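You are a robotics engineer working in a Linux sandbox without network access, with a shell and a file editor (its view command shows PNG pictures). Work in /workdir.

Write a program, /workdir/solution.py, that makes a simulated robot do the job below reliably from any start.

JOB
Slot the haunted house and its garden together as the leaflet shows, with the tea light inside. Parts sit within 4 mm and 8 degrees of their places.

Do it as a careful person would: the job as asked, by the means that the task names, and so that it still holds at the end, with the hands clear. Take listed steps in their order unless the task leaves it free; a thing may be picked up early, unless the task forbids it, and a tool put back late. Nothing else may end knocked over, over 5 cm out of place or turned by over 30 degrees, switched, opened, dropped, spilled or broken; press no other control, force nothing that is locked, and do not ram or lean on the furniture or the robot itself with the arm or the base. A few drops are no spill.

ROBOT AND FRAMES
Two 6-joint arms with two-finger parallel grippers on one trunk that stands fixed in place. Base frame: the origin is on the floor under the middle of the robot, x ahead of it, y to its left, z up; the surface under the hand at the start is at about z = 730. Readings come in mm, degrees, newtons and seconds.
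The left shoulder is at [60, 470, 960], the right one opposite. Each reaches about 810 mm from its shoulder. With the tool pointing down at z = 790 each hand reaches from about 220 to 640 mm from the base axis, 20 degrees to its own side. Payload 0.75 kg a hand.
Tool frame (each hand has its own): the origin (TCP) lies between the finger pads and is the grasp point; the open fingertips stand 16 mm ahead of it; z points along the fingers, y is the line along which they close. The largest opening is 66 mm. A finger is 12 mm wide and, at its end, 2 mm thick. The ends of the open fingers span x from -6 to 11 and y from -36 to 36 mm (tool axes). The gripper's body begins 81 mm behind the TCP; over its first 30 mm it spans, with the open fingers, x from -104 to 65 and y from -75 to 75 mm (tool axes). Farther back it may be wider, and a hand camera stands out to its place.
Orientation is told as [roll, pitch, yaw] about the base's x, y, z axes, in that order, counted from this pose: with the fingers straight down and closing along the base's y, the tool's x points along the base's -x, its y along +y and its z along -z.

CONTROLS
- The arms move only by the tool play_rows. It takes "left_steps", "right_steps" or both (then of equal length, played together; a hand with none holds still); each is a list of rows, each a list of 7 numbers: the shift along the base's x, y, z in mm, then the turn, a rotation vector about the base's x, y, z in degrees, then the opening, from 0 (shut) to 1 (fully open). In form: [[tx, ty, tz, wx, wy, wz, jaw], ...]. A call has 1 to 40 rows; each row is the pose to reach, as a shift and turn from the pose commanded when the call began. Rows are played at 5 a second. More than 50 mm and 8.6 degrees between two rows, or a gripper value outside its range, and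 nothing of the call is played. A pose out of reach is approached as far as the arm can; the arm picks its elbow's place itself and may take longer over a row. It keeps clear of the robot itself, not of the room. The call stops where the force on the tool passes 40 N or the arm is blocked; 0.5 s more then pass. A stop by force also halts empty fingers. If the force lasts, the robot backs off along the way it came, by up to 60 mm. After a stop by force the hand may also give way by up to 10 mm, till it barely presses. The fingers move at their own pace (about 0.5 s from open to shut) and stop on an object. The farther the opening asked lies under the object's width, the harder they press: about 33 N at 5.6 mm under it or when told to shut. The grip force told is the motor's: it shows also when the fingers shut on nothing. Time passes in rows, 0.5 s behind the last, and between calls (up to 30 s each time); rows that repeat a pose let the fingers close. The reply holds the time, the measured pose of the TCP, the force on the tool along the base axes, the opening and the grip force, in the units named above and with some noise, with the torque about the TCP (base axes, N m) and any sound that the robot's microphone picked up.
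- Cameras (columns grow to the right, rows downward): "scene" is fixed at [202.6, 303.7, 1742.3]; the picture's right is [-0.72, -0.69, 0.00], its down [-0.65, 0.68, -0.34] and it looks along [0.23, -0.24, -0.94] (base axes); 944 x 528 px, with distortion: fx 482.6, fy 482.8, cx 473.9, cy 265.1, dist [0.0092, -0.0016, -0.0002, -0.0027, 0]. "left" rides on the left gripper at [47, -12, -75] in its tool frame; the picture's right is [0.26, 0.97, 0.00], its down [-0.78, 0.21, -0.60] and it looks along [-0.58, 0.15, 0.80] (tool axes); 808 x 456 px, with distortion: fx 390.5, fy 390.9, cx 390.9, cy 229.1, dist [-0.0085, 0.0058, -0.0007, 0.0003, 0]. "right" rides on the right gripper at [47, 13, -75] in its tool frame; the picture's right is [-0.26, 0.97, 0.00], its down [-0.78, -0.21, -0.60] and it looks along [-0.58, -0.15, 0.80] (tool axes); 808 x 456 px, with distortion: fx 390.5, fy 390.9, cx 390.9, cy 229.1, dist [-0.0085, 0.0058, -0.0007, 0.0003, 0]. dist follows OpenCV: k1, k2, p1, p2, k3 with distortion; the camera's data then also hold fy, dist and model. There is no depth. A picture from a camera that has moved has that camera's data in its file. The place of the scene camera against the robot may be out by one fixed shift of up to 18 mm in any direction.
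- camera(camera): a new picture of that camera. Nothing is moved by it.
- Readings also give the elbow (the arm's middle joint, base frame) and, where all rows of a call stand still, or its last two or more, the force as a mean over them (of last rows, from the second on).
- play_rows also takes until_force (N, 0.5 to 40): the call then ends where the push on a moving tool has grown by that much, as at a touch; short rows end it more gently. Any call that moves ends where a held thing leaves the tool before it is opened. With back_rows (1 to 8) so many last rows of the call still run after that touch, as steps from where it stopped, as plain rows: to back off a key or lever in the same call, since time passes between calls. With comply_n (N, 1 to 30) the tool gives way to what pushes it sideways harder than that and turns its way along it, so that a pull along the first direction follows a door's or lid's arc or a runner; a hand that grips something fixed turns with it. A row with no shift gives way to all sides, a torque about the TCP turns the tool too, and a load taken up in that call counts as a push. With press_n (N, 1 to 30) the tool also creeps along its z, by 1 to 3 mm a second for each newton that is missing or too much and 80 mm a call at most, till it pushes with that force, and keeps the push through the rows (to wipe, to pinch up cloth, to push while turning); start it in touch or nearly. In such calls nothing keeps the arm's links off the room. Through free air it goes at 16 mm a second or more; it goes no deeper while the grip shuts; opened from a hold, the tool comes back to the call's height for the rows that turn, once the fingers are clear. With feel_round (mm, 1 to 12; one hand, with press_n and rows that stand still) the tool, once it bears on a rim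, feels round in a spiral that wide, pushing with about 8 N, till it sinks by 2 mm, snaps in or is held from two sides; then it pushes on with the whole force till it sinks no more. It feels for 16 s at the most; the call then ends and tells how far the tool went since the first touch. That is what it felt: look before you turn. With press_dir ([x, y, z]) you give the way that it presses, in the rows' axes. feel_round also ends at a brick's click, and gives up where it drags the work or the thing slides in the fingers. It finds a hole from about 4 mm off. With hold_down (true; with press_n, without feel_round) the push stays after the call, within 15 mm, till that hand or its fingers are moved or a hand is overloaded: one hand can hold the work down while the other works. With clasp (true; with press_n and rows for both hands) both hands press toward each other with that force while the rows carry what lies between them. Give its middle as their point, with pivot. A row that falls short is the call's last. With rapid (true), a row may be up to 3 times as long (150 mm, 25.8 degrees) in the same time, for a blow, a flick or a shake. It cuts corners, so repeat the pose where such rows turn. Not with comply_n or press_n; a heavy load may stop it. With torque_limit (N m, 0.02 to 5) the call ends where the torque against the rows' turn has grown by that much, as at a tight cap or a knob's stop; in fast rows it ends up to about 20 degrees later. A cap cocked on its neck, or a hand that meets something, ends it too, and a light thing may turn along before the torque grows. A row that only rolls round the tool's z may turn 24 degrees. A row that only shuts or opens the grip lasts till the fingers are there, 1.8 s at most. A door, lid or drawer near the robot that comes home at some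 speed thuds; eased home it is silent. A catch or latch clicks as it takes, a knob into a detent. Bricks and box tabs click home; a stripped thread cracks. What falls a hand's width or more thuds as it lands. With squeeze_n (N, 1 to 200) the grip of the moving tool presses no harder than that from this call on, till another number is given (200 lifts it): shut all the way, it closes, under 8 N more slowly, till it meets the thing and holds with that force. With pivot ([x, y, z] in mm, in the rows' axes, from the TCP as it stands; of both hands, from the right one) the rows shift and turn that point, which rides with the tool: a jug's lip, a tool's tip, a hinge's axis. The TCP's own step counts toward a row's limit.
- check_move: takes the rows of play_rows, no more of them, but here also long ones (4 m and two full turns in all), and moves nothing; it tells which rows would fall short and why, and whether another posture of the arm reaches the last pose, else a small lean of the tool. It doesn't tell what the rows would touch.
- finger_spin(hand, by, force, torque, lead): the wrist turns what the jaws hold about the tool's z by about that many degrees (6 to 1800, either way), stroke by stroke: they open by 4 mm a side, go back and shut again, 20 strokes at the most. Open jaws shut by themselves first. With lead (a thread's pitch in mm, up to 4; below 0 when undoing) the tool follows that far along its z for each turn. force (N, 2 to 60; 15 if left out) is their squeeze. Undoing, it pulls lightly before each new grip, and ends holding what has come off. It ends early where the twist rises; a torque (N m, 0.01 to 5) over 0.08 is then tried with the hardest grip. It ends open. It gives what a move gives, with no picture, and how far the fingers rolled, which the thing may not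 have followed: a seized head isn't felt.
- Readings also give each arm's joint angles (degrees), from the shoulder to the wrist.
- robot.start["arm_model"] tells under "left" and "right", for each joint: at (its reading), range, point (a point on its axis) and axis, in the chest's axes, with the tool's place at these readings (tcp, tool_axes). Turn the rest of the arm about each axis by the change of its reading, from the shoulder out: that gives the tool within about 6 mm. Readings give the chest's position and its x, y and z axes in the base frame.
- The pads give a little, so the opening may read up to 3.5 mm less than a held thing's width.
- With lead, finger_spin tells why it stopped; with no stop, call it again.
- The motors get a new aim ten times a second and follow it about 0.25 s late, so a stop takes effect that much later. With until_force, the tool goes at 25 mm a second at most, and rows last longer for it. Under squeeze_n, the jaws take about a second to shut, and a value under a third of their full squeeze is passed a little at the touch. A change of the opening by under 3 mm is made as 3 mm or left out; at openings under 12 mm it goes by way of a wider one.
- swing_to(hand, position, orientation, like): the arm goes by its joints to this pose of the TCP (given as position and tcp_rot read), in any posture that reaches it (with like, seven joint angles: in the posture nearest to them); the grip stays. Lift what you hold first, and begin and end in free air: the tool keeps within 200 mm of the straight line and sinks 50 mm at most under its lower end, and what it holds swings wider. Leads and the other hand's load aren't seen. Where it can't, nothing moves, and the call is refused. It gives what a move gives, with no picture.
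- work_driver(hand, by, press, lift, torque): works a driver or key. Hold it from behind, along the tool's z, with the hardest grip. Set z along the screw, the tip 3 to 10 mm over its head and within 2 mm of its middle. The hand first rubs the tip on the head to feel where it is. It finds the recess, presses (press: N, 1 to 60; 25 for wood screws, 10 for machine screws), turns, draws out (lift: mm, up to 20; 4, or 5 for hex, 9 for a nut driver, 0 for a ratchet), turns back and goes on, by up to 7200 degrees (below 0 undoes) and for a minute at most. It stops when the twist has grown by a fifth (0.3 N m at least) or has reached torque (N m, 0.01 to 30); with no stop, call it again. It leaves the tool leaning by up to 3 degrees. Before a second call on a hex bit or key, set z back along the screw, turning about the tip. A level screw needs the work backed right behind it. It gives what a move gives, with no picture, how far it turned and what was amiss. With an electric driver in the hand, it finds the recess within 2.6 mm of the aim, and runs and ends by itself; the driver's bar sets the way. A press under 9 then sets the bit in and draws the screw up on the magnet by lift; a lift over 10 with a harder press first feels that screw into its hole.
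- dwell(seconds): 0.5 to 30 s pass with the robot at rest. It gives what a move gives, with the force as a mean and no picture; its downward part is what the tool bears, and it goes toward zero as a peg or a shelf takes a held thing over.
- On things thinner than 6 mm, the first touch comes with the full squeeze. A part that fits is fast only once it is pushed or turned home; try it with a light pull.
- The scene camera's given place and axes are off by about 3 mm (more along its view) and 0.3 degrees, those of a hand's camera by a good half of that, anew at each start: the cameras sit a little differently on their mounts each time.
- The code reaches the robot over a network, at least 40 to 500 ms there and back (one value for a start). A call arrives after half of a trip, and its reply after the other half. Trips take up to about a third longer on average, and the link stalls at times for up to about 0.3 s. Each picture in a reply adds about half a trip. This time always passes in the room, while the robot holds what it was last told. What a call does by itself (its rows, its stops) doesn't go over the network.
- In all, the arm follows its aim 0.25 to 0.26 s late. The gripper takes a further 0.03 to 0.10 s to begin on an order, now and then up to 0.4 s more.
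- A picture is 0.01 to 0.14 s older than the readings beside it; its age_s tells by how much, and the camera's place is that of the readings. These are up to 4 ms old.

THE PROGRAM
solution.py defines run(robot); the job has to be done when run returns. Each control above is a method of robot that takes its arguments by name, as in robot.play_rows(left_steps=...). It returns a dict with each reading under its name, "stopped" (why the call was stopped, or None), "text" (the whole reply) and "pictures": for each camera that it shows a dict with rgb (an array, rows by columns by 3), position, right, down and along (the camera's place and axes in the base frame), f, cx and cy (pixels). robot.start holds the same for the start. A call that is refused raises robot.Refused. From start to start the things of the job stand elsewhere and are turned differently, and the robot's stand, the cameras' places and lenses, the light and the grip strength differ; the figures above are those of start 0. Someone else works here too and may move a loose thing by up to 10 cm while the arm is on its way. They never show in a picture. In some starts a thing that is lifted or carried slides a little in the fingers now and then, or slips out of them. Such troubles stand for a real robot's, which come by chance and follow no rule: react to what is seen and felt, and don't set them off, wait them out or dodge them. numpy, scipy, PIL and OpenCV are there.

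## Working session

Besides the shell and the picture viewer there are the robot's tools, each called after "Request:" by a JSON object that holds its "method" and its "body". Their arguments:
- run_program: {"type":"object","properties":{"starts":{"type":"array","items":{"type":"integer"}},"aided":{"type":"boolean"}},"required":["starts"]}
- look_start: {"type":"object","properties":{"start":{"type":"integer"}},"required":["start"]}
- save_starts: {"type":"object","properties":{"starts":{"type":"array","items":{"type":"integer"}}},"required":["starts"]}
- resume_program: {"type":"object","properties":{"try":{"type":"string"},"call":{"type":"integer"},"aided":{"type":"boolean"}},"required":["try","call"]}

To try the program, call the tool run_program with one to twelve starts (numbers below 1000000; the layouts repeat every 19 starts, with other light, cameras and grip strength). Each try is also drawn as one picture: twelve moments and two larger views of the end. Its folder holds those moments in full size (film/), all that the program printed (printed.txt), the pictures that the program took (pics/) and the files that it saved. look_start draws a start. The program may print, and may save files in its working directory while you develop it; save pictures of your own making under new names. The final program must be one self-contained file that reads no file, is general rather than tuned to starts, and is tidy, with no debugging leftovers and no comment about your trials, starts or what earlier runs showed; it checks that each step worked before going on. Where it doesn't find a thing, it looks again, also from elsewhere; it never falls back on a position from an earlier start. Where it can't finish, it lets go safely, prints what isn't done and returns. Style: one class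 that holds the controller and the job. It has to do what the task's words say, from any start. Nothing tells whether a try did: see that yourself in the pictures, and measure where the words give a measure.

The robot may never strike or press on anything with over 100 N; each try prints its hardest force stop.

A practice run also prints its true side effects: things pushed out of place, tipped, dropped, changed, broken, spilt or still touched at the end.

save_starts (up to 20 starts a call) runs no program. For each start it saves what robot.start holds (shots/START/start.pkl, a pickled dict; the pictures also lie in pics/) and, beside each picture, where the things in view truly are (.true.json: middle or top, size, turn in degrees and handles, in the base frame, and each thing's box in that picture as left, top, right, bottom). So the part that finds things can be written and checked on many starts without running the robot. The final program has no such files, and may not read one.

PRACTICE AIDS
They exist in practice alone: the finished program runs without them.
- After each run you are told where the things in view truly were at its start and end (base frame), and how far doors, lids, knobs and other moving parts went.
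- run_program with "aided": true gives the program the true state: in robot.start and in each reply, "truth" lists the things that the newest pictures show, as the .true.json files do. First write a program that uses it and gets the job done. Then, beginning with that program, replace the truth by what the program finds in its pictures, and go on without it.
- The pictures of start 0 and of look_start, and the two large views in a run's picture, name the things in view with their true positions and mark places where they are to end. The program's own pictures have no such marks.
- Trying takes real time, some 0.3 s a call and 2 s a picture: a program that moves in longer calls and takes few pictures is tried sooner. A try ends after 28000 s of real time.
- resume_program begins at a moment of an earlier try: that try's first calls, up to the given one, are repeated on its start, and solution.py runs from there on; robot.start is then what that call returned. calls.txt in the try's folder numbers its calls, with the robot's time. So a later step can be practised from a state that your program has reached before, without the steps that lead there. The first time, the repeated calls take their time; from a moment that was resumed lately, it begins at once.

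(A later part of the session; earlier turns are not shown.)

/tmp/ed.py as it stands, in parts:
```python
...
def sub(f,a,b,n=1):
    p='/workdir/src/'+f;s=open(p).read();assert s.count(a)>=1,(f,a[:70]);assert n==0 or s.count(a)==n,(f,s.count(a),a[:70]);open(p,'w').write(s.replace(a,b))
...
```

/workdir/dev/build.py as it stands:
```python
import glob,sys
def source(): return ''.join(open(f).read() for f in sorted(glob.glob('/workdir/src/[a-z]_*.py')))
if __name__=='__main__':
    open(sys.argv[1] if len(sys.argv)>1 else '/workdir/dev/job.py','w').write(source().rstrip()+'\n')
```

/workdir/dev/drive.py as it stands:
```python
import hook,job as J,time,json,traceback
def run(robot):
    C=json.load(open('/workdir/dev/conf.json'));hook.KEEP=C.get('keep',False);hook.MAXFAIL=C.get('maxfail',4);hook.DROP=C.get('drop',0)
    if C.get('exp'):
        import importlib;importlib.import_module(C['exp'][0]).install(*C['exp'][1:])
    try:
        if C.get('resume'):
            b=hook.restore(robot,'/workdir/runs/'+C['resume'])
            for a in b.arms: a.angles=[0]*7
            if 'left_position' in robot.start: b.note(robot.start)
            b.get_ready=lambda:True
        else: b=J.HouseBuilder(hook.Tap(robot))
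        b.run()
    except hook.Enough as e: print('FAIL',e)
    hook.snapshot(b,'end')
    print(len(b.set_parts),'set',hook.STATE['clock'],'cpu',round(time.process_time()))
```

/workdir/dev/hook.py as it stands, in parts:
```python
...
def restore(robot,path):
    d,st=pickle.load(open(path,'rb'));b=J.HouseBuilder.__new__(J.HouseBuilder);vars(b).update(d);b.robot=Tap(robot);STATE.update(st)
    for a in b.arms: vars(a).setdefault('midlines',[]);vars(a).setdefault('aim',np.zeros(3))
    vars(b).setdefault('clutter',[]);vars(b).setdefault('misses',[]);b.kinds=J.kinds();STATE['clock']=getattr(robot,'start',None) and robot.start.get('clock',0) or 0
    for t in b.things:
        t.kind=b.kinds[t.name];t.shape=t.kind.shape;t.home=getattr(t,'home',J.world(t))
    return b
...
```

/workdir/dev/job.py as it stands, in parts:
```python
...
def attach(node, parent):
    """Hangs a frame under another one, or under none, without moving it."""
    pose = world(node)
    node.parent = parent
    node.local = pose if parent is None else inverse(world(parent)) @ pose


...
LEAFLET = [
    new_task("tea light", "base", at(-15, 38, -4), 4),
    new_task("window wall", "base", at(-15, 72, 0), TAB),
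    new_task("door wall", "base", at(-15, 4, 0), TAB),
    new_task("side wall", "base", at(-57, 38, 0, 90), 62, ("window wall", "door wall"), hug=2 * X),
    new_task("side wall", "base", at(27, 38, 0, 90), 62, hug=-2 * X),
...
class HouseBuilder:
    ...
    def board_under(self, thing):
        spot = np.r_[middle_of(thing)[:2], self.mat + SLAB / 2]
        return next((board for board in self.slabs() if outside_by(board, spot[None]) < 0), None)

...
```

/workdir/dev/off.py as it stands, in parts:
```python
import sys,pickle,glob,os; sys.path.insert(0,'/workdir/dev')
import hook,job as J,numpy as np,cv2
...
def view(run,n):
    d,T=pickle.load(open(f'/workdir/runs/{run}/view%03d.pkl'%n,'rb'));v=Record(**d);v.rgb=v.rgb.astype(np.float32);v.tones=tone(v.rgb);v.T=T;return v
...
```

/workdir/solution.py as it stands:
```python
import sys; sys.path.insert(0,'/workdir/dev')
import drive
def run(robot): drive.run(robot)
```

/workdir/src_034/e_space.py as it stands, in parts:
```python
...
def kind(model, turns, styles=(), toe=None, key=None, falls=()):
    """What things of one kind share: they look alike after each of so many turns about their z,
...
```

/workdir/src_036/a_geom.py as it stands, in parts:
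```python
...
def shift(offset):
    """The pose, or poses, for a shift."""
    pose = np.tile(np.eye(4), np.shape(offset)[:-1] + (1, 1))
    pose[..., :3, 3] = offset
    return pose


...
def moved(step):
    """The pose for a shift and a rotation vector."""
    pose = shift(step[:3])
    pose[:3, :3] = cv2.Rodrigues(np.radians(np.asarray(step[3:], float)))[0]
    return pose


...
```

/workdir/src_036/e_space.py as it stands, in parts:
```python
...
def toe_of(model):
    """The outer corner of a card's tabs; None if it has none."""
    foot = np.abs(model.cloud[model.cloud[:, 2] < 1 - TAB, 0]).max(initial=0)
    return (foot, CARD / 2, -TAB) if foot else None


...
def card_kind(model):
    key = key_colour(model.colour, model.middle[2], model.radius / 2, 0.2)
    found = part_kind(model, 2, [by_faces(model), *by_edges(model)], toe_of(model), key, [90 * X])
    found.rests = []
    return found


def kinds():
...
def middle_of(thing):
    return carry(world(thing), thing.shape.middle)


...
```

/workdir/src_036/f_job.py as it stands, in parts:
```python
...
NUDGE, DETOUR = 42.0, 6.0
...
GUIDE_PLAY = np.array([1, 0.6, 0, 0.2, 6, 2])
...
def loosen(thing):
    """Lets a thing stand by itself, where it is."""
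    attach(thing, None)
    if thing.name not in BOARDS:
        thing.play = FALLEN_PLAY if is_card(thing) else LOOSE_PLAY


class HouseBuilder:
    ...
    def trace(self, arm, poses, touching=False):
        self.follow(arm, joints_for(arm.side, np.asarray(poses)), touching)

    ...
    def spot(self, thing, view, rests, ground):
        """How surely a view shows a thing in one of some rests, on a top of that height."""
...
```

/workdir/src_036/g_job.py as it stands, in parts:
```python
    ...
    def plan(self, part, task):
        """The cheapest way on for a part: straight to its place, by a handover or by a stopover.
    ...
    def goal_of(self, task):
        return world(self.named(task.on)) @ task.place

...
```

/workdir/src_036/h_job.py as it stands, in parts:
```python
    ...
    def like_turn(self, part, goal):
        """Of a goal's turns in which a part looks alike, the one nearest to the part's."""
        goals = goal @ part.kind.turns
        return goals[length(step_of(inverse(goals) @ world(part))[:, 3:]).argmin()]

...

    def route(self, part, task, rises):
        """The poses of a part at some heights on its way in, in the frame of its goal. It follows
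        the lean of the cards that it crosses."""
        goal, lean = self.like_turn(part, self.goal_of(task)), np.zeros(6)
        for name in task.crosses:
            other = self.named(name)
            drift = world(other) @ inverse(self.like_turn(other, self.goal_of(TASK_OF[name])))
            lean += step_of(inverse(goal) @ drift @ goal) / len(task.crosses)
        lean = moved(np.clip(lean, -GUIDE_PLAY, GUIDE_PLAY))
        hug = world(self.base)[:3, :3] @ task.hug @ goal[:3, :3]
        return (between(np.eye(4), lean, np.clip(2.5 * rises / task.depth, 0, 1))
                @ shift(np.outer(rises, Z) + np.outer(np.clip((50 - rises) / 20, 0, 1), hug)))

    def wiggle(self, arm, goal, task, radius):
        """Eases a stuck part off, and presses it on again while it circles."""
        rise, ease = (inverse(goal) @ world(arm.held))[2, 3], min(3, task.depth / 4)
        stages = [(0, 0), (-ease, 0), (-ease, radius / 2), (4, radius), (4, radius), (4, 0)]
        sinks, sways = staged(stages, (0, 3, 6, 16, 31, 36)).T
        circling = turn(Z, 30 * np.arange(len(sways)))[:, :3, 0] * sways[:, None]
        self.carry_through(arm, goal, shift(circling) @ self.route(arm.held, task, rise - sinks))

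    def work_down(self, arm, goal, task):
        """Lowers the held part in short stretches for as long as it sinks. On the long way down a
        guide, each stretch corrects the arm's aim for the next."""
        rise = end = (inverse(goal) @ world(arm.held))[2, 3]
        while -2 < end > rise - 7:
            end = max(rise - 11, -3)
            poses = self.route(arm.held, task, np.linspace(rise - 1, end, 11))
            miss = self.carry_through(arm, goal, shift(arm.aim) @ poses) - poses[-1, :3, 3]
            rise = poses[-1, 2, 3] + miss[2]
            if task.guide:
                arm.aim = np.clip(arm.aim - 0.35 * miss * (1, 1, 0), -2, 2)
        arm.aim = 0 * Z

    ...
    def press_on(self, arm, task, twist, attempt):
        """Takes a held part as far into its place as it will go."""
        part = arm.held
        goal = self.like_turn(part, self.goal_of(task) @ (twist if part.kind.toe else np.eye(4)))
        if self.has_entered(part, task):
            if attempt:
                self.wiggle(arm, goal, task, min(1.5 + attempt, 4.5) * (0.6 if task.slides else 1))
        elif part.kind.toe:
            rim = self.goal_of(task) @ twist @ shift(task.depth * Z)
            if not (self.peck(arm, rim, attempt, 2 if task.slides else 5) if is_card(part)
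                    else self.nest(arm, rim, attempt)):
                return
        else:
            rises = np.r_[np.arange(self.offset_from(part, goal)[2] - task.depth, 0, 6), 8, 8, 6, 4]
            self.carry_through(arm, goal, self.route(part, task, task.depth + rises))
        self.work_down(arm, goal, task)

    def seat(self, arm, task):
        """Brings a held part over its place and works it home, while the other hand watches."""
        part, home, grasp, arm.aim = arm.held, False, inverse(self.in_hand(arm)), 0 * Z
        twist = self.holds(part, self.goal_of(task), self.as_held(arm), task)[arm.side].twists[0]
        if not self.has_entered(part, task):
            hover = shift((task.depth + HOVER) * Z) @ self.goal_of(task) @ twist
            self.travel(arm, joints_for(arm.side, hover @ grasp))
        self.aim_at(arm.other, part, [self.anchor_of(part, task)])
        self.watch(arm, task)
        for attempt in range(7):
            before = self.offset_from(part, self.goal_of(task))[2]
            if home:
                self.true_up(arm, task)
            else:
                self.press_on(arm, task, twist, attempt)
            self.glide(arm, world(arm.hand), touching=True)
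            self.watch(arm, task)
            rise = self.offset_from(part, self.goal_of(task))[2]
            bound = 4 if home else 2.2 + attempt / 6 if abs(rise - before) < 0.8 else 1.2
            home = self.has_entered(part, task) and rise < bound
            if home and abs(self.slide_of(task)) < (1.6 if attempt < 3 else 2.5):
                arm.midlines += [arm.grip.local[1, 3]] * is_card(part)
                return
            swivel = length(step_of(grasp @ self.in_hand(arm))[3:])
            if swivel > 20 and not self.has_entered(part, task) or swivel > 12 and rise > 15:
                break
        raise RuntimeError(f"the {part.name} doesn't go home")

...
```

View /workdir/pics/g.png

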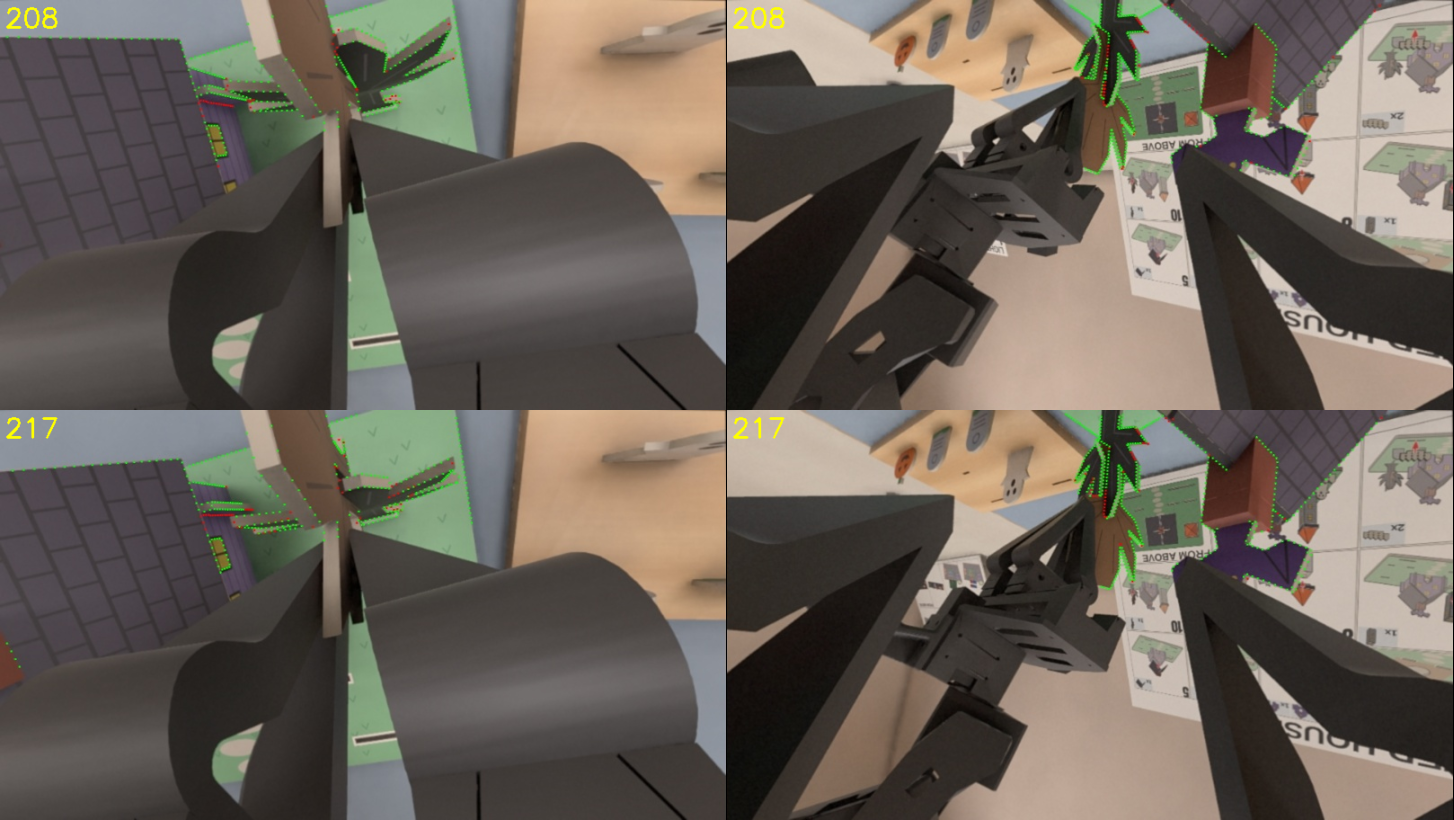

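```bash
cd /workdir; grep -n "def recognise" -A42 src/f_job.py; grep -n "def lies_flat" -A6 src/*.py;  grep -n "tree" src/c_shapes.py; grep -n "def tree" -A30 src/c_shapes.py; sed -n 245,305p src/e_space.py
```

```text
308:    def recognise(self, thing, views, tiles, attitudes, key=None):
309-        """Puts a thing at its likeliest place in the views, and tells how well it fits there."""
310-        others = [other for other in self.things if not rides_on(other, thing)]
311-        twins = [middle_of(other) for other in others if other.name == thing.name]
312-        known, rated = [thing.local] if thing in self.things else [], [(0, thing.local)]
313-        found = [sighting for view in views
314-                 for sighting in sightings(view, thing, others, tiles, attitudes, key)[:3]]
315-        found.sort(key=by_figure, reverse=True)
316-        for pose in [pose for _, pose in found[:3]] + known:
317-            thing.local = pose
318-            result = fit(views, [thing], others + [thing], [(thing, thing.play)], 0, (7, 5, 3, 2))
319-            if all(length(middle_of(thing) - twin) > 15 for twin in twins):
320-                rated.append((rating_of(result, thing), thing.local))
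321-        rating, thing.local = max(rated, key=by_figure)
322-        return rating
323-
324-    def yaws(self, thing, span, pose):
325-        """A pose turned about the upright, in steps fine enough for the thing to be recognised."""
326-        reach = length(carry(pose, thing.shape.cloud)[:, :2]).max()
327-        count = int(np.radians(span) * reach / (1.7 * max(3, thing.shape.radius / 25))) + 1
328-        return turn(Z, ((np.arange(count) + 0.5) / count - 0.5) * span) @ pose
329-
330-    def bench_tiles(self, z):
331-        return grid(np.arange(220, 780, TILE), np.arange(-810, 811, TILE), [z])
332-
333-    def foresee(self, arm, joints):
334-        """The view that a posture would give, without its picture."""
335-        camera = tool_pose(arm.side, joints) @ arm.mount
336-        return frame("view", None, camera, lens=arm.lens, size=arm.size, screens=screens_for(
337-            camera, self.bodies(arm, joints) + self.bodies(arm.other)))
338-
339-    def shown_in(self, view, spots):
340-        """Whether a view shows spots on the bench whole, with the room above them."""
341-        eye = world(view)[:3, 3]
342-        around = np.vstack([spots + side for side in (30 * X, -30 * X, 30 * Y, -30 * Y, 70 * Z)])
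343-        clear = in_frame(view, pixels(view, around)) & ~hidden_by_robot(view, around)
344-        aslant = length((spots - eye)[:, :2]) > 70
345-        return clear.reshape(5, -1).all(0) & aslant & (length(spots - eye) < 460)
346-
347-    def survey_views(self, centre, reach=np.inf):
348-        """Pictures that cover the bench, from a centre outward."""
349-        unseen = grid(np.arange(270, 700, 42), np.arange(-660, 661, 44), [centre[2]])
350-        unseen = unseen[length(unseen - centre) < reach]
src/e_space.py:245:def lies_flat(thing):
src/e_space.py-246-    return is_card(thing) and abs(world(thing)[2, 1]) > 0.5
src/e_space.py-247-
src/e_space.py-248-
src/e_space.py-249-def give_of(part, pose, seated):
src/e_space.py-250-    """How a grasp may be off a part's true pose: a card leans in its slot, a loose solid
src/e_space.py-251-    swivels in the closing fingers."""
200:        "black tree": card(tab(14) + boughs + [(u, 102 - v) for u, v in slit(54)[::-1]], BLACK),
201:        "brown tree": card(slit(48) + boughs, BROWN),
def lies_flat(thing):
    return is_card(thing) and abs(world(thing)[2, 1]) > 0.5


def give_of(part, pose, seated):
    """How a grasp may be off a part's true pose: a card leans in its slot, a loose solid
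    swivels in the closing fingers."""
    if is_card(part) and abs(pose[2, 1]) < 0.5:
        return about(-TAB / 2 * Z, turn(X, np.array([0, -2.5, 2.5])))
    return turn(Z, np.array([0.0] if seated or len(part.kind.turns) != 4 else [0, -14, 14]))


def reach_costs(part):
    """Roughly, how awkward it is for each arm to take a part from above."""
    hands = world(part) @ part.kind.turns[:, None] @ part.kind.styles[0].grasps[::5]
    hands = hands[hands[..., 2, 2] < -0.55]
    return [awkwardness(side, hands, LIFT).min(initial=99) for side in MIRROR]


def at(x, y, z, yaw=0):
    return shift((x, y, z)) @ turn(Z, yaw)


def new_task(name, on, place, depth, crosses=(), slides=False, hug=0 * Z):
    """A part, what it is set on, its place there, and how far it goes into that place. It may
    cross cards that are free to lean (a single one is its guide), be free to slide along the
    roof's ridge, or hug an edge that leads it into its slit."""
    return Record(name=name, on=on, place=place, depth=depth, crosses=crosses, slides=slides,
                  hug=hug, guide=crosses[0] if len(crosses) == 1 else None,
                  number=next(TASK_NUMBERS))


LEAFLET = [
    new_task("tea light", "base", at(-15, 38, -4), 4),
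    new_task("window wall", "base", at(-15, 72, 0), TAB),
    new_task("door wall", "base", at(-15, 4, 0), TAB),
    new_task("side wall", "base", at(-57, 38, 0, 90), 62, ("window wall", "door wall"), hug=2 * X),
    new_task("side wall", "base", at(27, 38, 0, 90), 62, hug=-2 * X),
    new_task("roof", "base", at(-15, 38, 55.5), 12, slides=True),
    new_task("bat", "roof", at(0, 0, 84.4), TAB, slides=True),
    new_task("tower", "base", at(-116, 50, -10), 10),
    new_task("cap", "tower", at(0, 0, 114), 9),
    new_task("black tree", "base", at(98, 52, 0), TAB),
    new_task("brown tree", "base", at(98, 52, 0, 90), 102, ("black tree",)),
    new_task("gravestone", "base", at(56, -38, 0), TAB),
    new_task("gravestone", "base", at(116, -38, 0), TAB),
    new_task("pumpkin", "base", at(-62, -38, 0), TAB),
    new_task("ghost", "base", at(-118, -38, 0), TAB),
    new_task("fence", "base", at(-95, -82, 0), TAB),
    new_task("fence", "base", at(84, -82, 0), TAB),
]
TASK_OF = {task.name: task for task in LEAFLET}
# The steps in which to seek a set part that is free to slide or to lean.
DRIFTS = {"roof": (0, 5, 0, 0, 0, 0),
          **{name: (0, 0, 0, 2, 0, 0) for task in LEAFLET for name in task.crosses}}
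```

```bash
cd /workdir; grep -n "def slit" -A6 src/c_shapes.py; grep -n "boughs =" -A5 src/c_shapes.py; grep -n "GUIDE_PLAY" src/[a-e]*.py; cat > /tmp/bt.py <<'E'
import re,glob,sys
import numpy as np
for d in sorted(glob.glob('/workdir/runs/03[3-6]_*')):
    try: L=open(d+'/trace.txt').read().split('\n')
    except: continue
    on=False; out=[]; prev=None; plan=''
    for l in L:
        if 'TASK 10' in l: on=True
        if 'TASK 11' in l: on=False
        if not on: continue
        if 'PLAN brown' in l: plan=l.split('brown tree')[1]; out.append('\n     P'+plan[:60])
        if 'wiggle' in l: out.append('W')
        m=re.search(r' at \[(.*?)\] aim \[(.*?)\]',l)
        if m:
            a=np.array(m.group(1).split(),float); b=np.array(m.group(2).split(),float)
            if prev is not None and prev[0][2]>48.3 and b[2]<46 and prev[0][2]<62:
                out.append('%s(x%+.1f lean%+.1f)'%('ok' if a[2]<45.5 else 'STUCK',prev[0][0]-prev[1][0],b[4]))
            prev=(a,b)
    print(d.split('/')[-1],' '.join(out).strip()[:330])
E
python3 /tmp/bt.py
```

```text
171:def slit(depth):
172-    return [(0, depth), (1.8, depth), (1.8, 2), (3.8, 0)]
173-
174-
175-def overgrown(model):
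176-    """A card whose edges at the foot aren't sought, as moss is printed over them."""
177-    model.colours[np.abs(model.points[:, 2] - 0.5) < 4.5] = ANY
185:    boughs = [(19.5, 0), (10.5, 10.3), (9.7, 38), (26, 44.5), (38, 61), (20, 54), (30.5, 72),
186-              (31.5, 91), (13, 66), (14.7, 86), (8, 102)]
187-    grin = [(0, 6.4), (7.2, 7.4), (13.2, 14.3), (7, 11.9), (5, 13.8), (2.7, 11.3)]
188-    epitaph = [(rectangle(0, v, half, 0.7), INK, GREY)
189-               for v, half in ((11, 10), (15.5, 8), (20, 10))]
190-    return {
033_start108 P right straight 2.4  tcp [-15.   0.  71.] dir [ 0.34  0.   - ok(x+0.7 lean+3.8)
033_start109 P right straight 2.8  tcp [26.  0. 59.] dir [-0.5   0.   -0.8 ok(x+0.1 lean-4.4) W
033_start110 P right straight 3.3  tcp [-25.   0.  62.] dir [ 0.42  0.   - STUCK(x-0.7 lean-0.5) STUCK(x+3.2 lean-0.5) W ok(x+5.1 lean-1.1)
033_start111 P right straight 2.3  tcp [-21.   0.  57.] dir [ 0.42  0.   - ok(x-1.1 lean+3.3)
033_start112 P right straight 2.4  tcp [29.  0. 60.] dir [-0.34  0.   -0.9 STUCK(x-1.1 lean-2.2) W STUCK(x-0.6 lean-1.5) ok(x+0.3 lean-2.0) 
     P right straight 4.5  tcp [30.  1. 59.] dir [-0.48 -0.01 -0.8 
     P right straight 13.4  tcp [30.  1. 59.] dir [-0.48 -0.01 -0. 
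     P right handover 14.6  tcp [30.  1. 59.] dir [-0.47 -0.01 -0.
033_start113 
033_start114 P right handover 11.8  tcp [-7.  0. 84.] dir [ 0.42  0.   -0. 
     P left straight 0.6  tcp [27. -0. 54.] dir [-0.57  0.   -0.82 ok(x-0.4 lean-4.2)
033_start115 P right straight 2.3  tcp [29.  0. 60.] dir [-0.34  0.   -0.9 ok(x+1.0 lean+0.3)
033_start116 P right straight 3.6  tcp [-25.   0.  62.] dir [ 0.42  0.   - ok(x+0.8 lean-0.2)
033_start118 P right straight 2.4  tcp [29.  0. 60.] dir [-0.34  0.   -0.9 STUCK(x-0.4 lean+0.2) W ok(x-1.2 lean-1.0)
033_start119 P right straight 2.4  tcp [29.  0. 60.] dir [-0.34  0.   -0.9
033_start120 P right straight 2.6  tcp [-20.   0.  75.] dir [ 0.34  0.   - ok(x+0.3 lean+4.0)
034_start121 P right straight 6.8  tcp [-28.   0.  61.] dir [ 0.64  0.   - ok(x+0.6 lean+0.3) W
034_start122 P right straight 3.3  tcp [29.  0. 60.] dir [-0.34  0.   -0.9 ok(x-0.5 lean-0.6)
034_start123 
034_start124 P right straight 4.5  tcp [26.  0. 59.] dir [-0.5   0.   -0.8 ok(x+0.4 lean-4.4)
034_start125 P right straight 3.1  tcp [23.  0. 70.] dir [-0.17  0.   -0.9 ok(x+0.4 lean-4.4)
034_start126 P right straight 2.3  tcp [26.  0. 59.] dir [-0.5   0.   -0.8 STUCK(x+0.8 lean-4.5) W STUCK(x-0.8 lean-4.9) STUCK(x+0.9 lean-4.8) W ok(x-1.0 lean-4.7)
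034_start127 P right straight 2.6  tcp [-15.   0.  71.] dir [ 0.34  0.   - ok(x+0.2 lean+4.1)
034_start128 
034_start129 P right straight 3.2  tcp [-25.   0.  62.] dir [ 0.42  0.   - 
     P right handover 29.8 pinch 63 tcp [ 17. -16.  83.] dir [-0.1 
     P right handover 24.7 pinch 63 tcp [ 23. -14.  89.] dir [-0.3 
     P right handover 24.7 pinch 63 tcp [ 23. -14.  89.] dir [-0.3 
     P right handover 24.7 pinch 63 tcp [ 23. -14.  89.] dir [-
034_start130 P right straight 2.8  tcp [-25.   0.  62.] dir [ 0.42  0.   - 
     P right handover 16.8 pinch 21 tcp [ -1. -15.  28.] dir [ 0.  
     P left straight 2.2  tcp [27. -0. 67.] dir [-0.64 -0.   -0.77 ok(x+0.4 lean+0.1)
034_start131 P right straight 3.5  tcp [29.  0. 60.] dir [-0.34  0.   -0.9 ok(x-0.7 lean+0.2)
034_start132 P right straight 2.9  tcp [29.  0. 60.] dir [-0.34  0.   -0.9 STUCK(x+1.0 lean+0.0) STUCK(x-0.2 lean-4.4) W STUCK(x+0.3 lean-4.2) STUCK(x-0.2 lean-5.6) STUCK(x+0.1 lean-4.3) 
     P right straight 3.7  tcp [31. -3. 59.] dir [-0.41 -0.   -0.9 STUCK(x+0.1 lean-4.4) W W
035_start133 
035_start135 P right straight 3.1  tcp [29.  0. 60.] dir [-0.34  0.   -0.9 ok(x+1.1 lean+0.2)
035_start139 P right straight 2.8  tcp [-20.   0.  75.] dir [ 0.34  0.   -
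035_start140 P right straight 7.4  tcp [-24.   0.  65.] dir [ 0.71  0.   - ok(x-0.2 lean+0.2) W
035_start141 P right straight 3.2  tcp [23.  0. 74.] dir [-0.26  0.   -0.9 ok(x+0.1 lean-2.7)
035_start142 P right straight 2.4  tcp [29.  0. 60.] dir [-0.34  0.   -0.9 STUCK(x+0.5 lean-0.3) W
035_start144 P right straight 2.1  tcp [19.  0. 65.] dir [-0.26  0.   -0.9 ok(x+0.4 lean-4.2)
035_start146 P right straight 3.6  tcp [29.  0. 60.] dir [-0.34  0.   -0.9 ok(x+0.0 lean+0.3) W
035_start148 P right straight 3.8  tcp [30.  0. 60.] dir [-0.42  0.   -0.9 ok(x+0.0 lean+0.2)
035_start149 P right straight 2.6  tcp [-21.   0.  57.] dir [ 0.42  0.   - ok(x-0.1 lean-0.8)
035_start150 P right straight 2.5  tcp [29.  0. 60.] dir [-0.34  0.   -0.9
035_start151 
036_start152 P right handover 12.6  tcp [11.  0. 82.] dir [-0.42  0.   -0. 
     P left straight 1.7  tcp [-28.   0.  57.] dir [ 0.71 -0.   -0 ok(x-0.1 lean+0.4)
036_start154 P right straight 3.4  tcp [29.  0. 60.] dir [-0.34  0.   -0.9 STUCK(x+0.4 lean+0.1) STUCK(x+0.0 lean-5.2) STUCK(x+0.6 lean-4.6) STUCK(x+0.5 lean-4.4) STUCK(x+0.0 lean-4.9) STUCK(x+0.1 lean-5.0) 
     P right straight 3.4  tcp [31.  1. 60.] dir [-0.39 -0.01 -0.9 STUCK(x+0.9 lean-4.5) STUCK(x-0.4 lean-5.8) STUCK(x+0.3 lean-4.7) ST
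036_start157 P right straight 2.5  tcp [29.  0. 60.] dir [-0.34  0.   -0.9 STUCK(x-1.4 lean-0.2) W ok(x+0.4 lean-1.8)
036_start158 P right straight 3.3  tcp [29.  0. 60.] dir [-0.34  0.   -0.9 STUCK(x+0.6 lean+2.6) W STUCK(x+0.7 lean-5.5) STUCK(x+0.1 lean-4.6) STUCK(x+0.8 lean-5.5) STUCK(x+0.4 lean-5.6) 
     P right straight 3.4  tcp [30. -1. 61.] dir [-0.33 -0.   -0.9 STUCK(x+0.0 lean-4.5)
036_start159 P right straight 6.2  tcp [-24.   0.  65.] dir [ 0.71  0.   - W
036_start161 P right straight 1.7  tcp [23.  0. 70.] dir [-0.17  0.   -0.9 ok(x-0.5 lean-5.0)
036_start162 P right straight 4.4  tcp [26.  0. 59.] dir [-0.5   0.   -0.8 ok(x+1.3 lean+0.3)
036_start163 P right straight 4.6  tcp [29.  0. 60.] dir [-0.34  0.   -0.9 ok(x-2.3 lean+0.1)
036_start165 P right straight 3.1  tcp [29.  0. 60.] dir [-0.34  0.   -0.9 ok(x+1.2 lean+0.1)
036_start167 P right straight 3.5  tcp [-25.   0.  62.] dir [ 0.42  0.   - ok(x+0.2 lean-0.1)
036_start168 P right straight 2.3  tcp [-21.   0.  57.] dir [ 0.42  0.   - ok(x+0.7 lean+4.0)
036_start170 P right straight 3.1  tcp [29.  0. 60.] dir [-0.34  0.   -0.9 W STUCK(x+0.4 lean-2.3)
```

```bash
cd /workdir; cat > /tmp/e1.py <<'E'
import sys; sys.path.insert(0,'/workdir/dev')
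from ed import *
sub('h_job.py','''    def route(self, part, task, rises):
        """The poses of a part at some heights on its way in, in the frame of its goal. It follows
        the lean of the cards that it crosses."""
        goal, lean = self.like_turn(part, self.goal_of(task)), np.zeros(6)
''','''    def route(self, arm, task, rises):
        """The poses of the held part at some heights on its way in, in the frame of its goal. It
        follows the lean of the cards that it crosses."""
        goal, lean = self.like_turn(arm.held, self.goal_of(task)), np.r_[arm.probe * X, 0, 0, 0]
''',1)
sub('h_job.py','self.route(arm.held, task, rise - sinks)','self.route(arm, task, rise - sinks)',1)
sub('h_job.py','self.route(arm.held, task, np.linspace','self.route(arm, task, np.linspace',1)
sub('h_job.py','self.route(part, task, task.depth + rises)','self.route(arm, task, task.depth + rises)',1)
sub('h_job.py','''        """Takes a held part as far into its place as it will go."""
        part = arm.held
''','''        """Takes a held part as far into its place as it will go. On a guide, each attempt feels
        for the slit at another spot."""
        part, arm.probe = arm.held, PROBES[attempt] * bool(task.guide)
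''',1)
sub('h_job.py','for attempt in range(7):\n            before','for attempt in range(len(PROBES)):\n            before',1)
sub('e_space.py','toe_of(model), key, [90 * X])','toe_of(model), key,\n                      [90 * X, 90 * Y])',1)
E
python3 /tmp/e1.py; grep -n "GUIDE_PLAY\|^HOVER\|^LIFT\|_PLAY =" src/*.py | head -20; grep -n "aim=" src/*.py; grep -n "def loosen" -A8 src/*.py; cat dev/off.py | head -40; sed -n 1,12p dev/ed.py
```

```text
src/f_job.py:7:BOARD_PLAY = np.array([4, 4, 3, 0.7, 0.7, 2])
src/f_job.py:8:LOOSE_PLAY = np.array([6, 6, 6, 1.5, 1.5, 6])
src/f_job.py:9:FALLEN_PLAY = np.array([6, 6, 6, 8, 8, 8])
src/f_job.py:10:SLOTTED_PLAY = np.array([1.5, 1.5, 1, 2, 0.7, 1])
src/f_job.py:11:GUIDE_PLAY = np.array([1, 0.6, 0, 0.2, 6, 2])
src/f_job.py:12:GRIP_PLAY = np.array([4, 1, 4, 0.7, 5, 0.7])
src/f_job.py:13:GIVEN_PLAY = np.array([2, 2, 2, 0.5, 0.5, 0.5])
src/f_job.py:14:OWN_VIEW_PLAY = np.array([0.5, 0.5, 0.5, 0.15, 0.15, 0.15])
src/f_job.py:15:OTHER_VIEW_PLAY = np.array([3, 3, 3, 0.7, 0.7, 0.7])
src/f_job.py:17:CALIBRATION_PLAY = np.array([0.7, 1.2, 1.2, 1.5, 1.5, 3, 0.01, 0.15, 0.3, 0.7, 0.7, 0.01,
src/h_job.py:319:        lean = moved(np.clip(lean, -GUIDE_PLAY, GUIDE_PLAY))
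src/f_job.py:49:                      lag=np.zeros((2, 6)), aim=0 * Z, midlines=[])
src/f_job.py:21:def loosen(thing):
src/f_job.py-22-    """Lets a thing stand by itself, where it is."""
src/f_job.py-23-    attach(thing, None)
src/f_job.py-24-    if thing.name not in BOARDS:
src/f_job.py-25-        thing.play = FALLEN_PLAY if is_card(thing) else LOOSE_PLAY
src/f_job.py-26-
src/f_job.py-27-
src/f_job.py-28-class HouseBuilder:
src/f_job.py-29-    """The controller of both arms, and the job. A step that goes wrong raises RuntimeError."""
import sys,pickle,glob,os; sys.path.insert(0,'/workdir/dev')
import hook,job as J,numpy as np,cv2
from job import *
from dbg import draw;from mont import mont
hook.LOG=sys.stdout
class NoRobot: start=None;Refused=Exception
def load(run,tag): return hook.restore(NoRobot,sorted(glob.glob(f'/workdir/runs/{run}/snap/{tag}_c*.pkl'))[0])
def view(run,n):
    d,T=pickle.load(open(f'/workdir/runs/{run}/view%03d.pkl'%n,'rb'));v=Record(**d);v.rgb=v.rgb.astype(np.float32);v.tones=tone(v.rgb);v.T=T;return v
import json
def pview(b,run,name):
    arm=b.arms['right' in name];p=json.load(open(f'/workdir/runs/{run}/pics/{name}.json'));p['rgb']=cv2.imread(f'/workdir/runs/{run}/pics/{name}.png')[...,::-1].copy()
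    class R:
        def camera(s,camera): return dict(pictures={camera:p})
    b.robot=R();return b.look(arm)
import re,sys
def sub(f,a,b,n=1):
    p='/workdir/src/'+f;s=open(p).read();assert s.count(a)>=1,(f,a[:70]);assert n==0 or s.count(a)==n,(f,s.count(a),a[:70]);open(p,'w').write(s.replace(a,b))
def fn(f,name,new):
    """replace def `name` (top-level or method) by new text"""
    p='/workdir/src/'+f;s=open(p).read();m=re.search(r'^( *)def '+name+r'\(',s,re.M);assert m,(f,name)
    ind=len(m.group(1));e=re.search(r'\n\n+(?= {0,%d}\S)'%ind,s[m.end():]);end=m.end()+e.start() if e else len(s.rstrip())
    new=new.strip('\n')
    rest=s[end:] if new else s[end:].lstrip('\n')
    open(p,'w').write(s[:m.start()]+new+rest)
```

```bash
cd /workdir; cat > /tmp/e2.py <<'E'
import sys; sys.path.insert(0,'/workdir/dev')
from ed import *
sub('h_job.py','np.r_[arm.probe * X, 0, 0, 0]','np.zeros(6)',1)
sub('h_job.py','lean = moved(np.clip(lean, -GUIDE_PLAY, GUIDE_PLAY))','lean = moved(np.clip(lean, -GUIDE_PLAY, GUIDE_PLAY)) @ shift(arm.probe * X)',1)
sub('f_job.py','GUIDE_PLAY = np.array([1, 0.6, 0, 0.2, 6, 2])','GUIDE_PLAY = np.array([1, 0.6, 0, 0.2, 4.6, 2])',1)
sub('f_job.py','aim=0 * Z, midlines=[])','aim=0 * Z, probe=0, midlines=[])',1)
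E
python3 /tmp/e2.py; sed -n 1,20p src/f_job.py
```

```text
# ------------------------------------------------------------------- the job

TABLE_HEIGHT, MAT = 730.0, 9.0
BACKED_OFF, PADS = shift(-36 * Z), shift((2.5, 0, 8))
NUDGE, DETOUR = 42.0, 6.0
# How far a frame may be out before a fit: along its three axes, then about them.
BOARD_PLAY = np.array([4, 4, 3, 0.7, 0.7, 2])
LOOSE_PLAY = np.array([6, 6, 6, 1.5, 1.5, 6])
FALLEN_PLAY = np.array([6, 6, 6, 8, 8, 8])
SLOTTED_PLAY = np.array([1.5, 1.5, 1, 2, 0.7, 1])
GUIDE_PLAY = np.array([1, 0.6, 0, 0.2, 4.6, 2])
GRIP_PLAY = np.array([4, 1, 4, 0.7, 5, 0.7])
GIVEN_PLAY = np.array([2, 2, 2, 0.5, 0.5, 0.5])
OWN_VIEW_PLAY = np.array([0.5, 0.5, 0.5, 0.15, 0.15, 0.15])
OTHER_VIEW_PLAY = np.array([3, 3, 3, 0.7, 0.7, 0.7])
# Joint offsets, joint flex per N m, and the camera's seat on its mount.
CALIBRATION_PLAY = np.array([0.7, 1.2, 1.2, 1.5, 1.5, 3, 0.01, 0.15, 0.3, 0.7, 0.7, 0.01,
                             1.2, 1.2, 1.2, 0.15, 0.15, 0.15])
```

```bash
cd /workdir; cat > /tmp/e3.py <<'E'
import sys; sys.path.insert(0,'/workdir/dev')
from ed import *
sub('f_job.py','NUDGE, DETOUR = 42.0, 6.0\n','NUDGE, DETOUR = 42.0, 6.0\nPROBES = (0, 2.5, -2.5, 4, -4, 1.5, -1.5)\n',1)
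E
python3 /tmp/e3.py; python3 dev/build.py; cat > /tmp/t162.py <<'E'
import sys; sys.path.insert(0,'/workdir/dev')
from off import *
import time
run='036_start162'
b=hook.restore(NoRobot,f'/workdir/runs/{run}/snap/seek_c589.pkl')
p=[t for t in b.things if t.name=='pumpkin'][0]
K=kinds()['pumpkin'] if callable(kinds) else None
print(len(K.falls))
p.kind.falls=K.falls
loosen(p); was=p.local
for n in (177,179,181,182,186,192):
    try: v=view(run,n)
    except Exception as e: print(n,e); continue
    t=time.time(); p.local=was
    r=b.spot(p,v,p.kind.falls,b.base.local[2,3])
    print(n,round(r,2),np.round(middle_of(p),1),np.round(p.local[:3,:3],2).tolist(),round(time.time()-t,1))
E
python3 /tmp/t162.py 2>&1 | tail -20; ls runs/036_start162/view* | head -5
```

```text
2
177 0 [670.1 134.2 774.6] [[-0.08, -0.95, 0.3], [-0.03, 0.31, 0.95], [-1.0, 0.07, -0.05]] 0.8
179 0 [457.2 178.8 765.4] [[-0.2, 0.98, -0.01], [-0.98, -0.2, -0.0], [-0.0, 0.01, 1.0]] 0.1
181 0 [ 695.8 -135.2  772.3] [[0.02, -0.88, 0.47], [-0.03, 0.47, 0.88], [-1.0, -0.03, -0.01]] 1.5
182 0 [433.8 182.1 770.2] [[0.08, -0.97, 0.24], [0.08, 0.25, 0.97], [-0.99, -0.06, 0.1]] 1.4
     0 c589  R pumpkin [186] 0.69 [441.5 194.2 755.7  75.3   6.5 -30.1]
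     0 c589  R pumpkin [186] 0.80 [434.1 200.4 772.4  68.3  53.  -85.3]
186 0.8 [430.4 185.3 776. ] [[-0.04, 0.97, -0.23], [-0.23, -0.23, -0.95], [-0.97, 0.01, 0.23]] 0.6
     0 c589  R pumpkin [192] 0.74 [445.8 192.3 754.   75.3  -6.3 -17.4]
     0 c589  R pumpkin [192] 0.79 [433.8 200.1 771.6  69.2  53.1 -85.2]
192 0.79 [430.  184.9 775.1] [[-0.04, 0.97, -0.24], [-0.21, -0.24, -0.95], [-0.98, 0.02, 0.22]] 0.6
runs/036_start162/view177.pkl
runs/036_start162/view178.pkl
runs/036_start162/view179.pkl
runs/036_start162/view180.pkl
runs/036_start162/view181.pkl
```

```bash
cd /workdir; cat >> /tmp/t162.py <<'E'
attach(p,b.board_under(p)); print(p.parent and p.parent.name)
t=time.time(); pl=b.plan(p,LEAFLET[13]); print(pl.cost,pl.way,round(time.time()-t,1))
E
sed -i 's/for n in (177,179,181,182,186,192)/for n in (192,)/' /tmp/t162.py; python3 /tmp/t162.py 2>&1 | tail -4; awk 'length>100' src/*.py; python3 /tmp/unused.py dev/job.py; python3 dev/build.py solution.py; wc solution.py; head -30 solution.py; grep -n "open(\|pickle\|import " solution.py
```

```text
192 0.79 [430.  184.9 775.1] [[-0.04, 0.97, -0.24], [-0.21, -0.24, -0.95], [-0.98, 0.02, 0.22]] 0.7
base
     0 c589  PLAN pumpkin left straight 7.4  tcp [-21.   0.  31.] dir [ 0.91  0.   -0.42]
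7.398210795583175 straight 2.2
unused globals ['run']
unused methods ['__init__']
unused fields ['identity']
  2582  15236 129235 solution.py
"""Slots a card haunted house and its garden together, as its leaflet shows.

Lengths are in mm and angles in degrees. Every thing, hand and camera is a
frame in one tree. Edge models of the things are fitted to the pictures of the
hand cameras, which places the things and calibrates the arms. One hand sets a
part while the other watches; a part that no single arm can both fetch and set
changes hands on its way.
"""
import collections
import contextlib
import functools
import itertools
import operator
from types import SimpleNamespace as Record

import cv2
import numpy as np
from scipy.optimize import least_squares
from scipy.spatial import ConvexHull
from scipy.spatial.transform import Rotation

# ------------------------------------------------------------------ geometry

X, Y, Z = np.eye(3)
inverse, by_figure = np.linalg.inv, operator.itemgetter(0)


def length(vectors):
    return np.linalg.norm(vectors, axis=-1)

9:import collections
10:import contextlib
11:import functools
12:import itertools
13:import operator
14:from types import SimpleNamespace as Record
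16:import cv2
17:import numpy as np
18:from scipy.optimize import least_squares
19:from scipy.spatial import ConvexHull
20:from scipy.spatial.transform import Rotation
```

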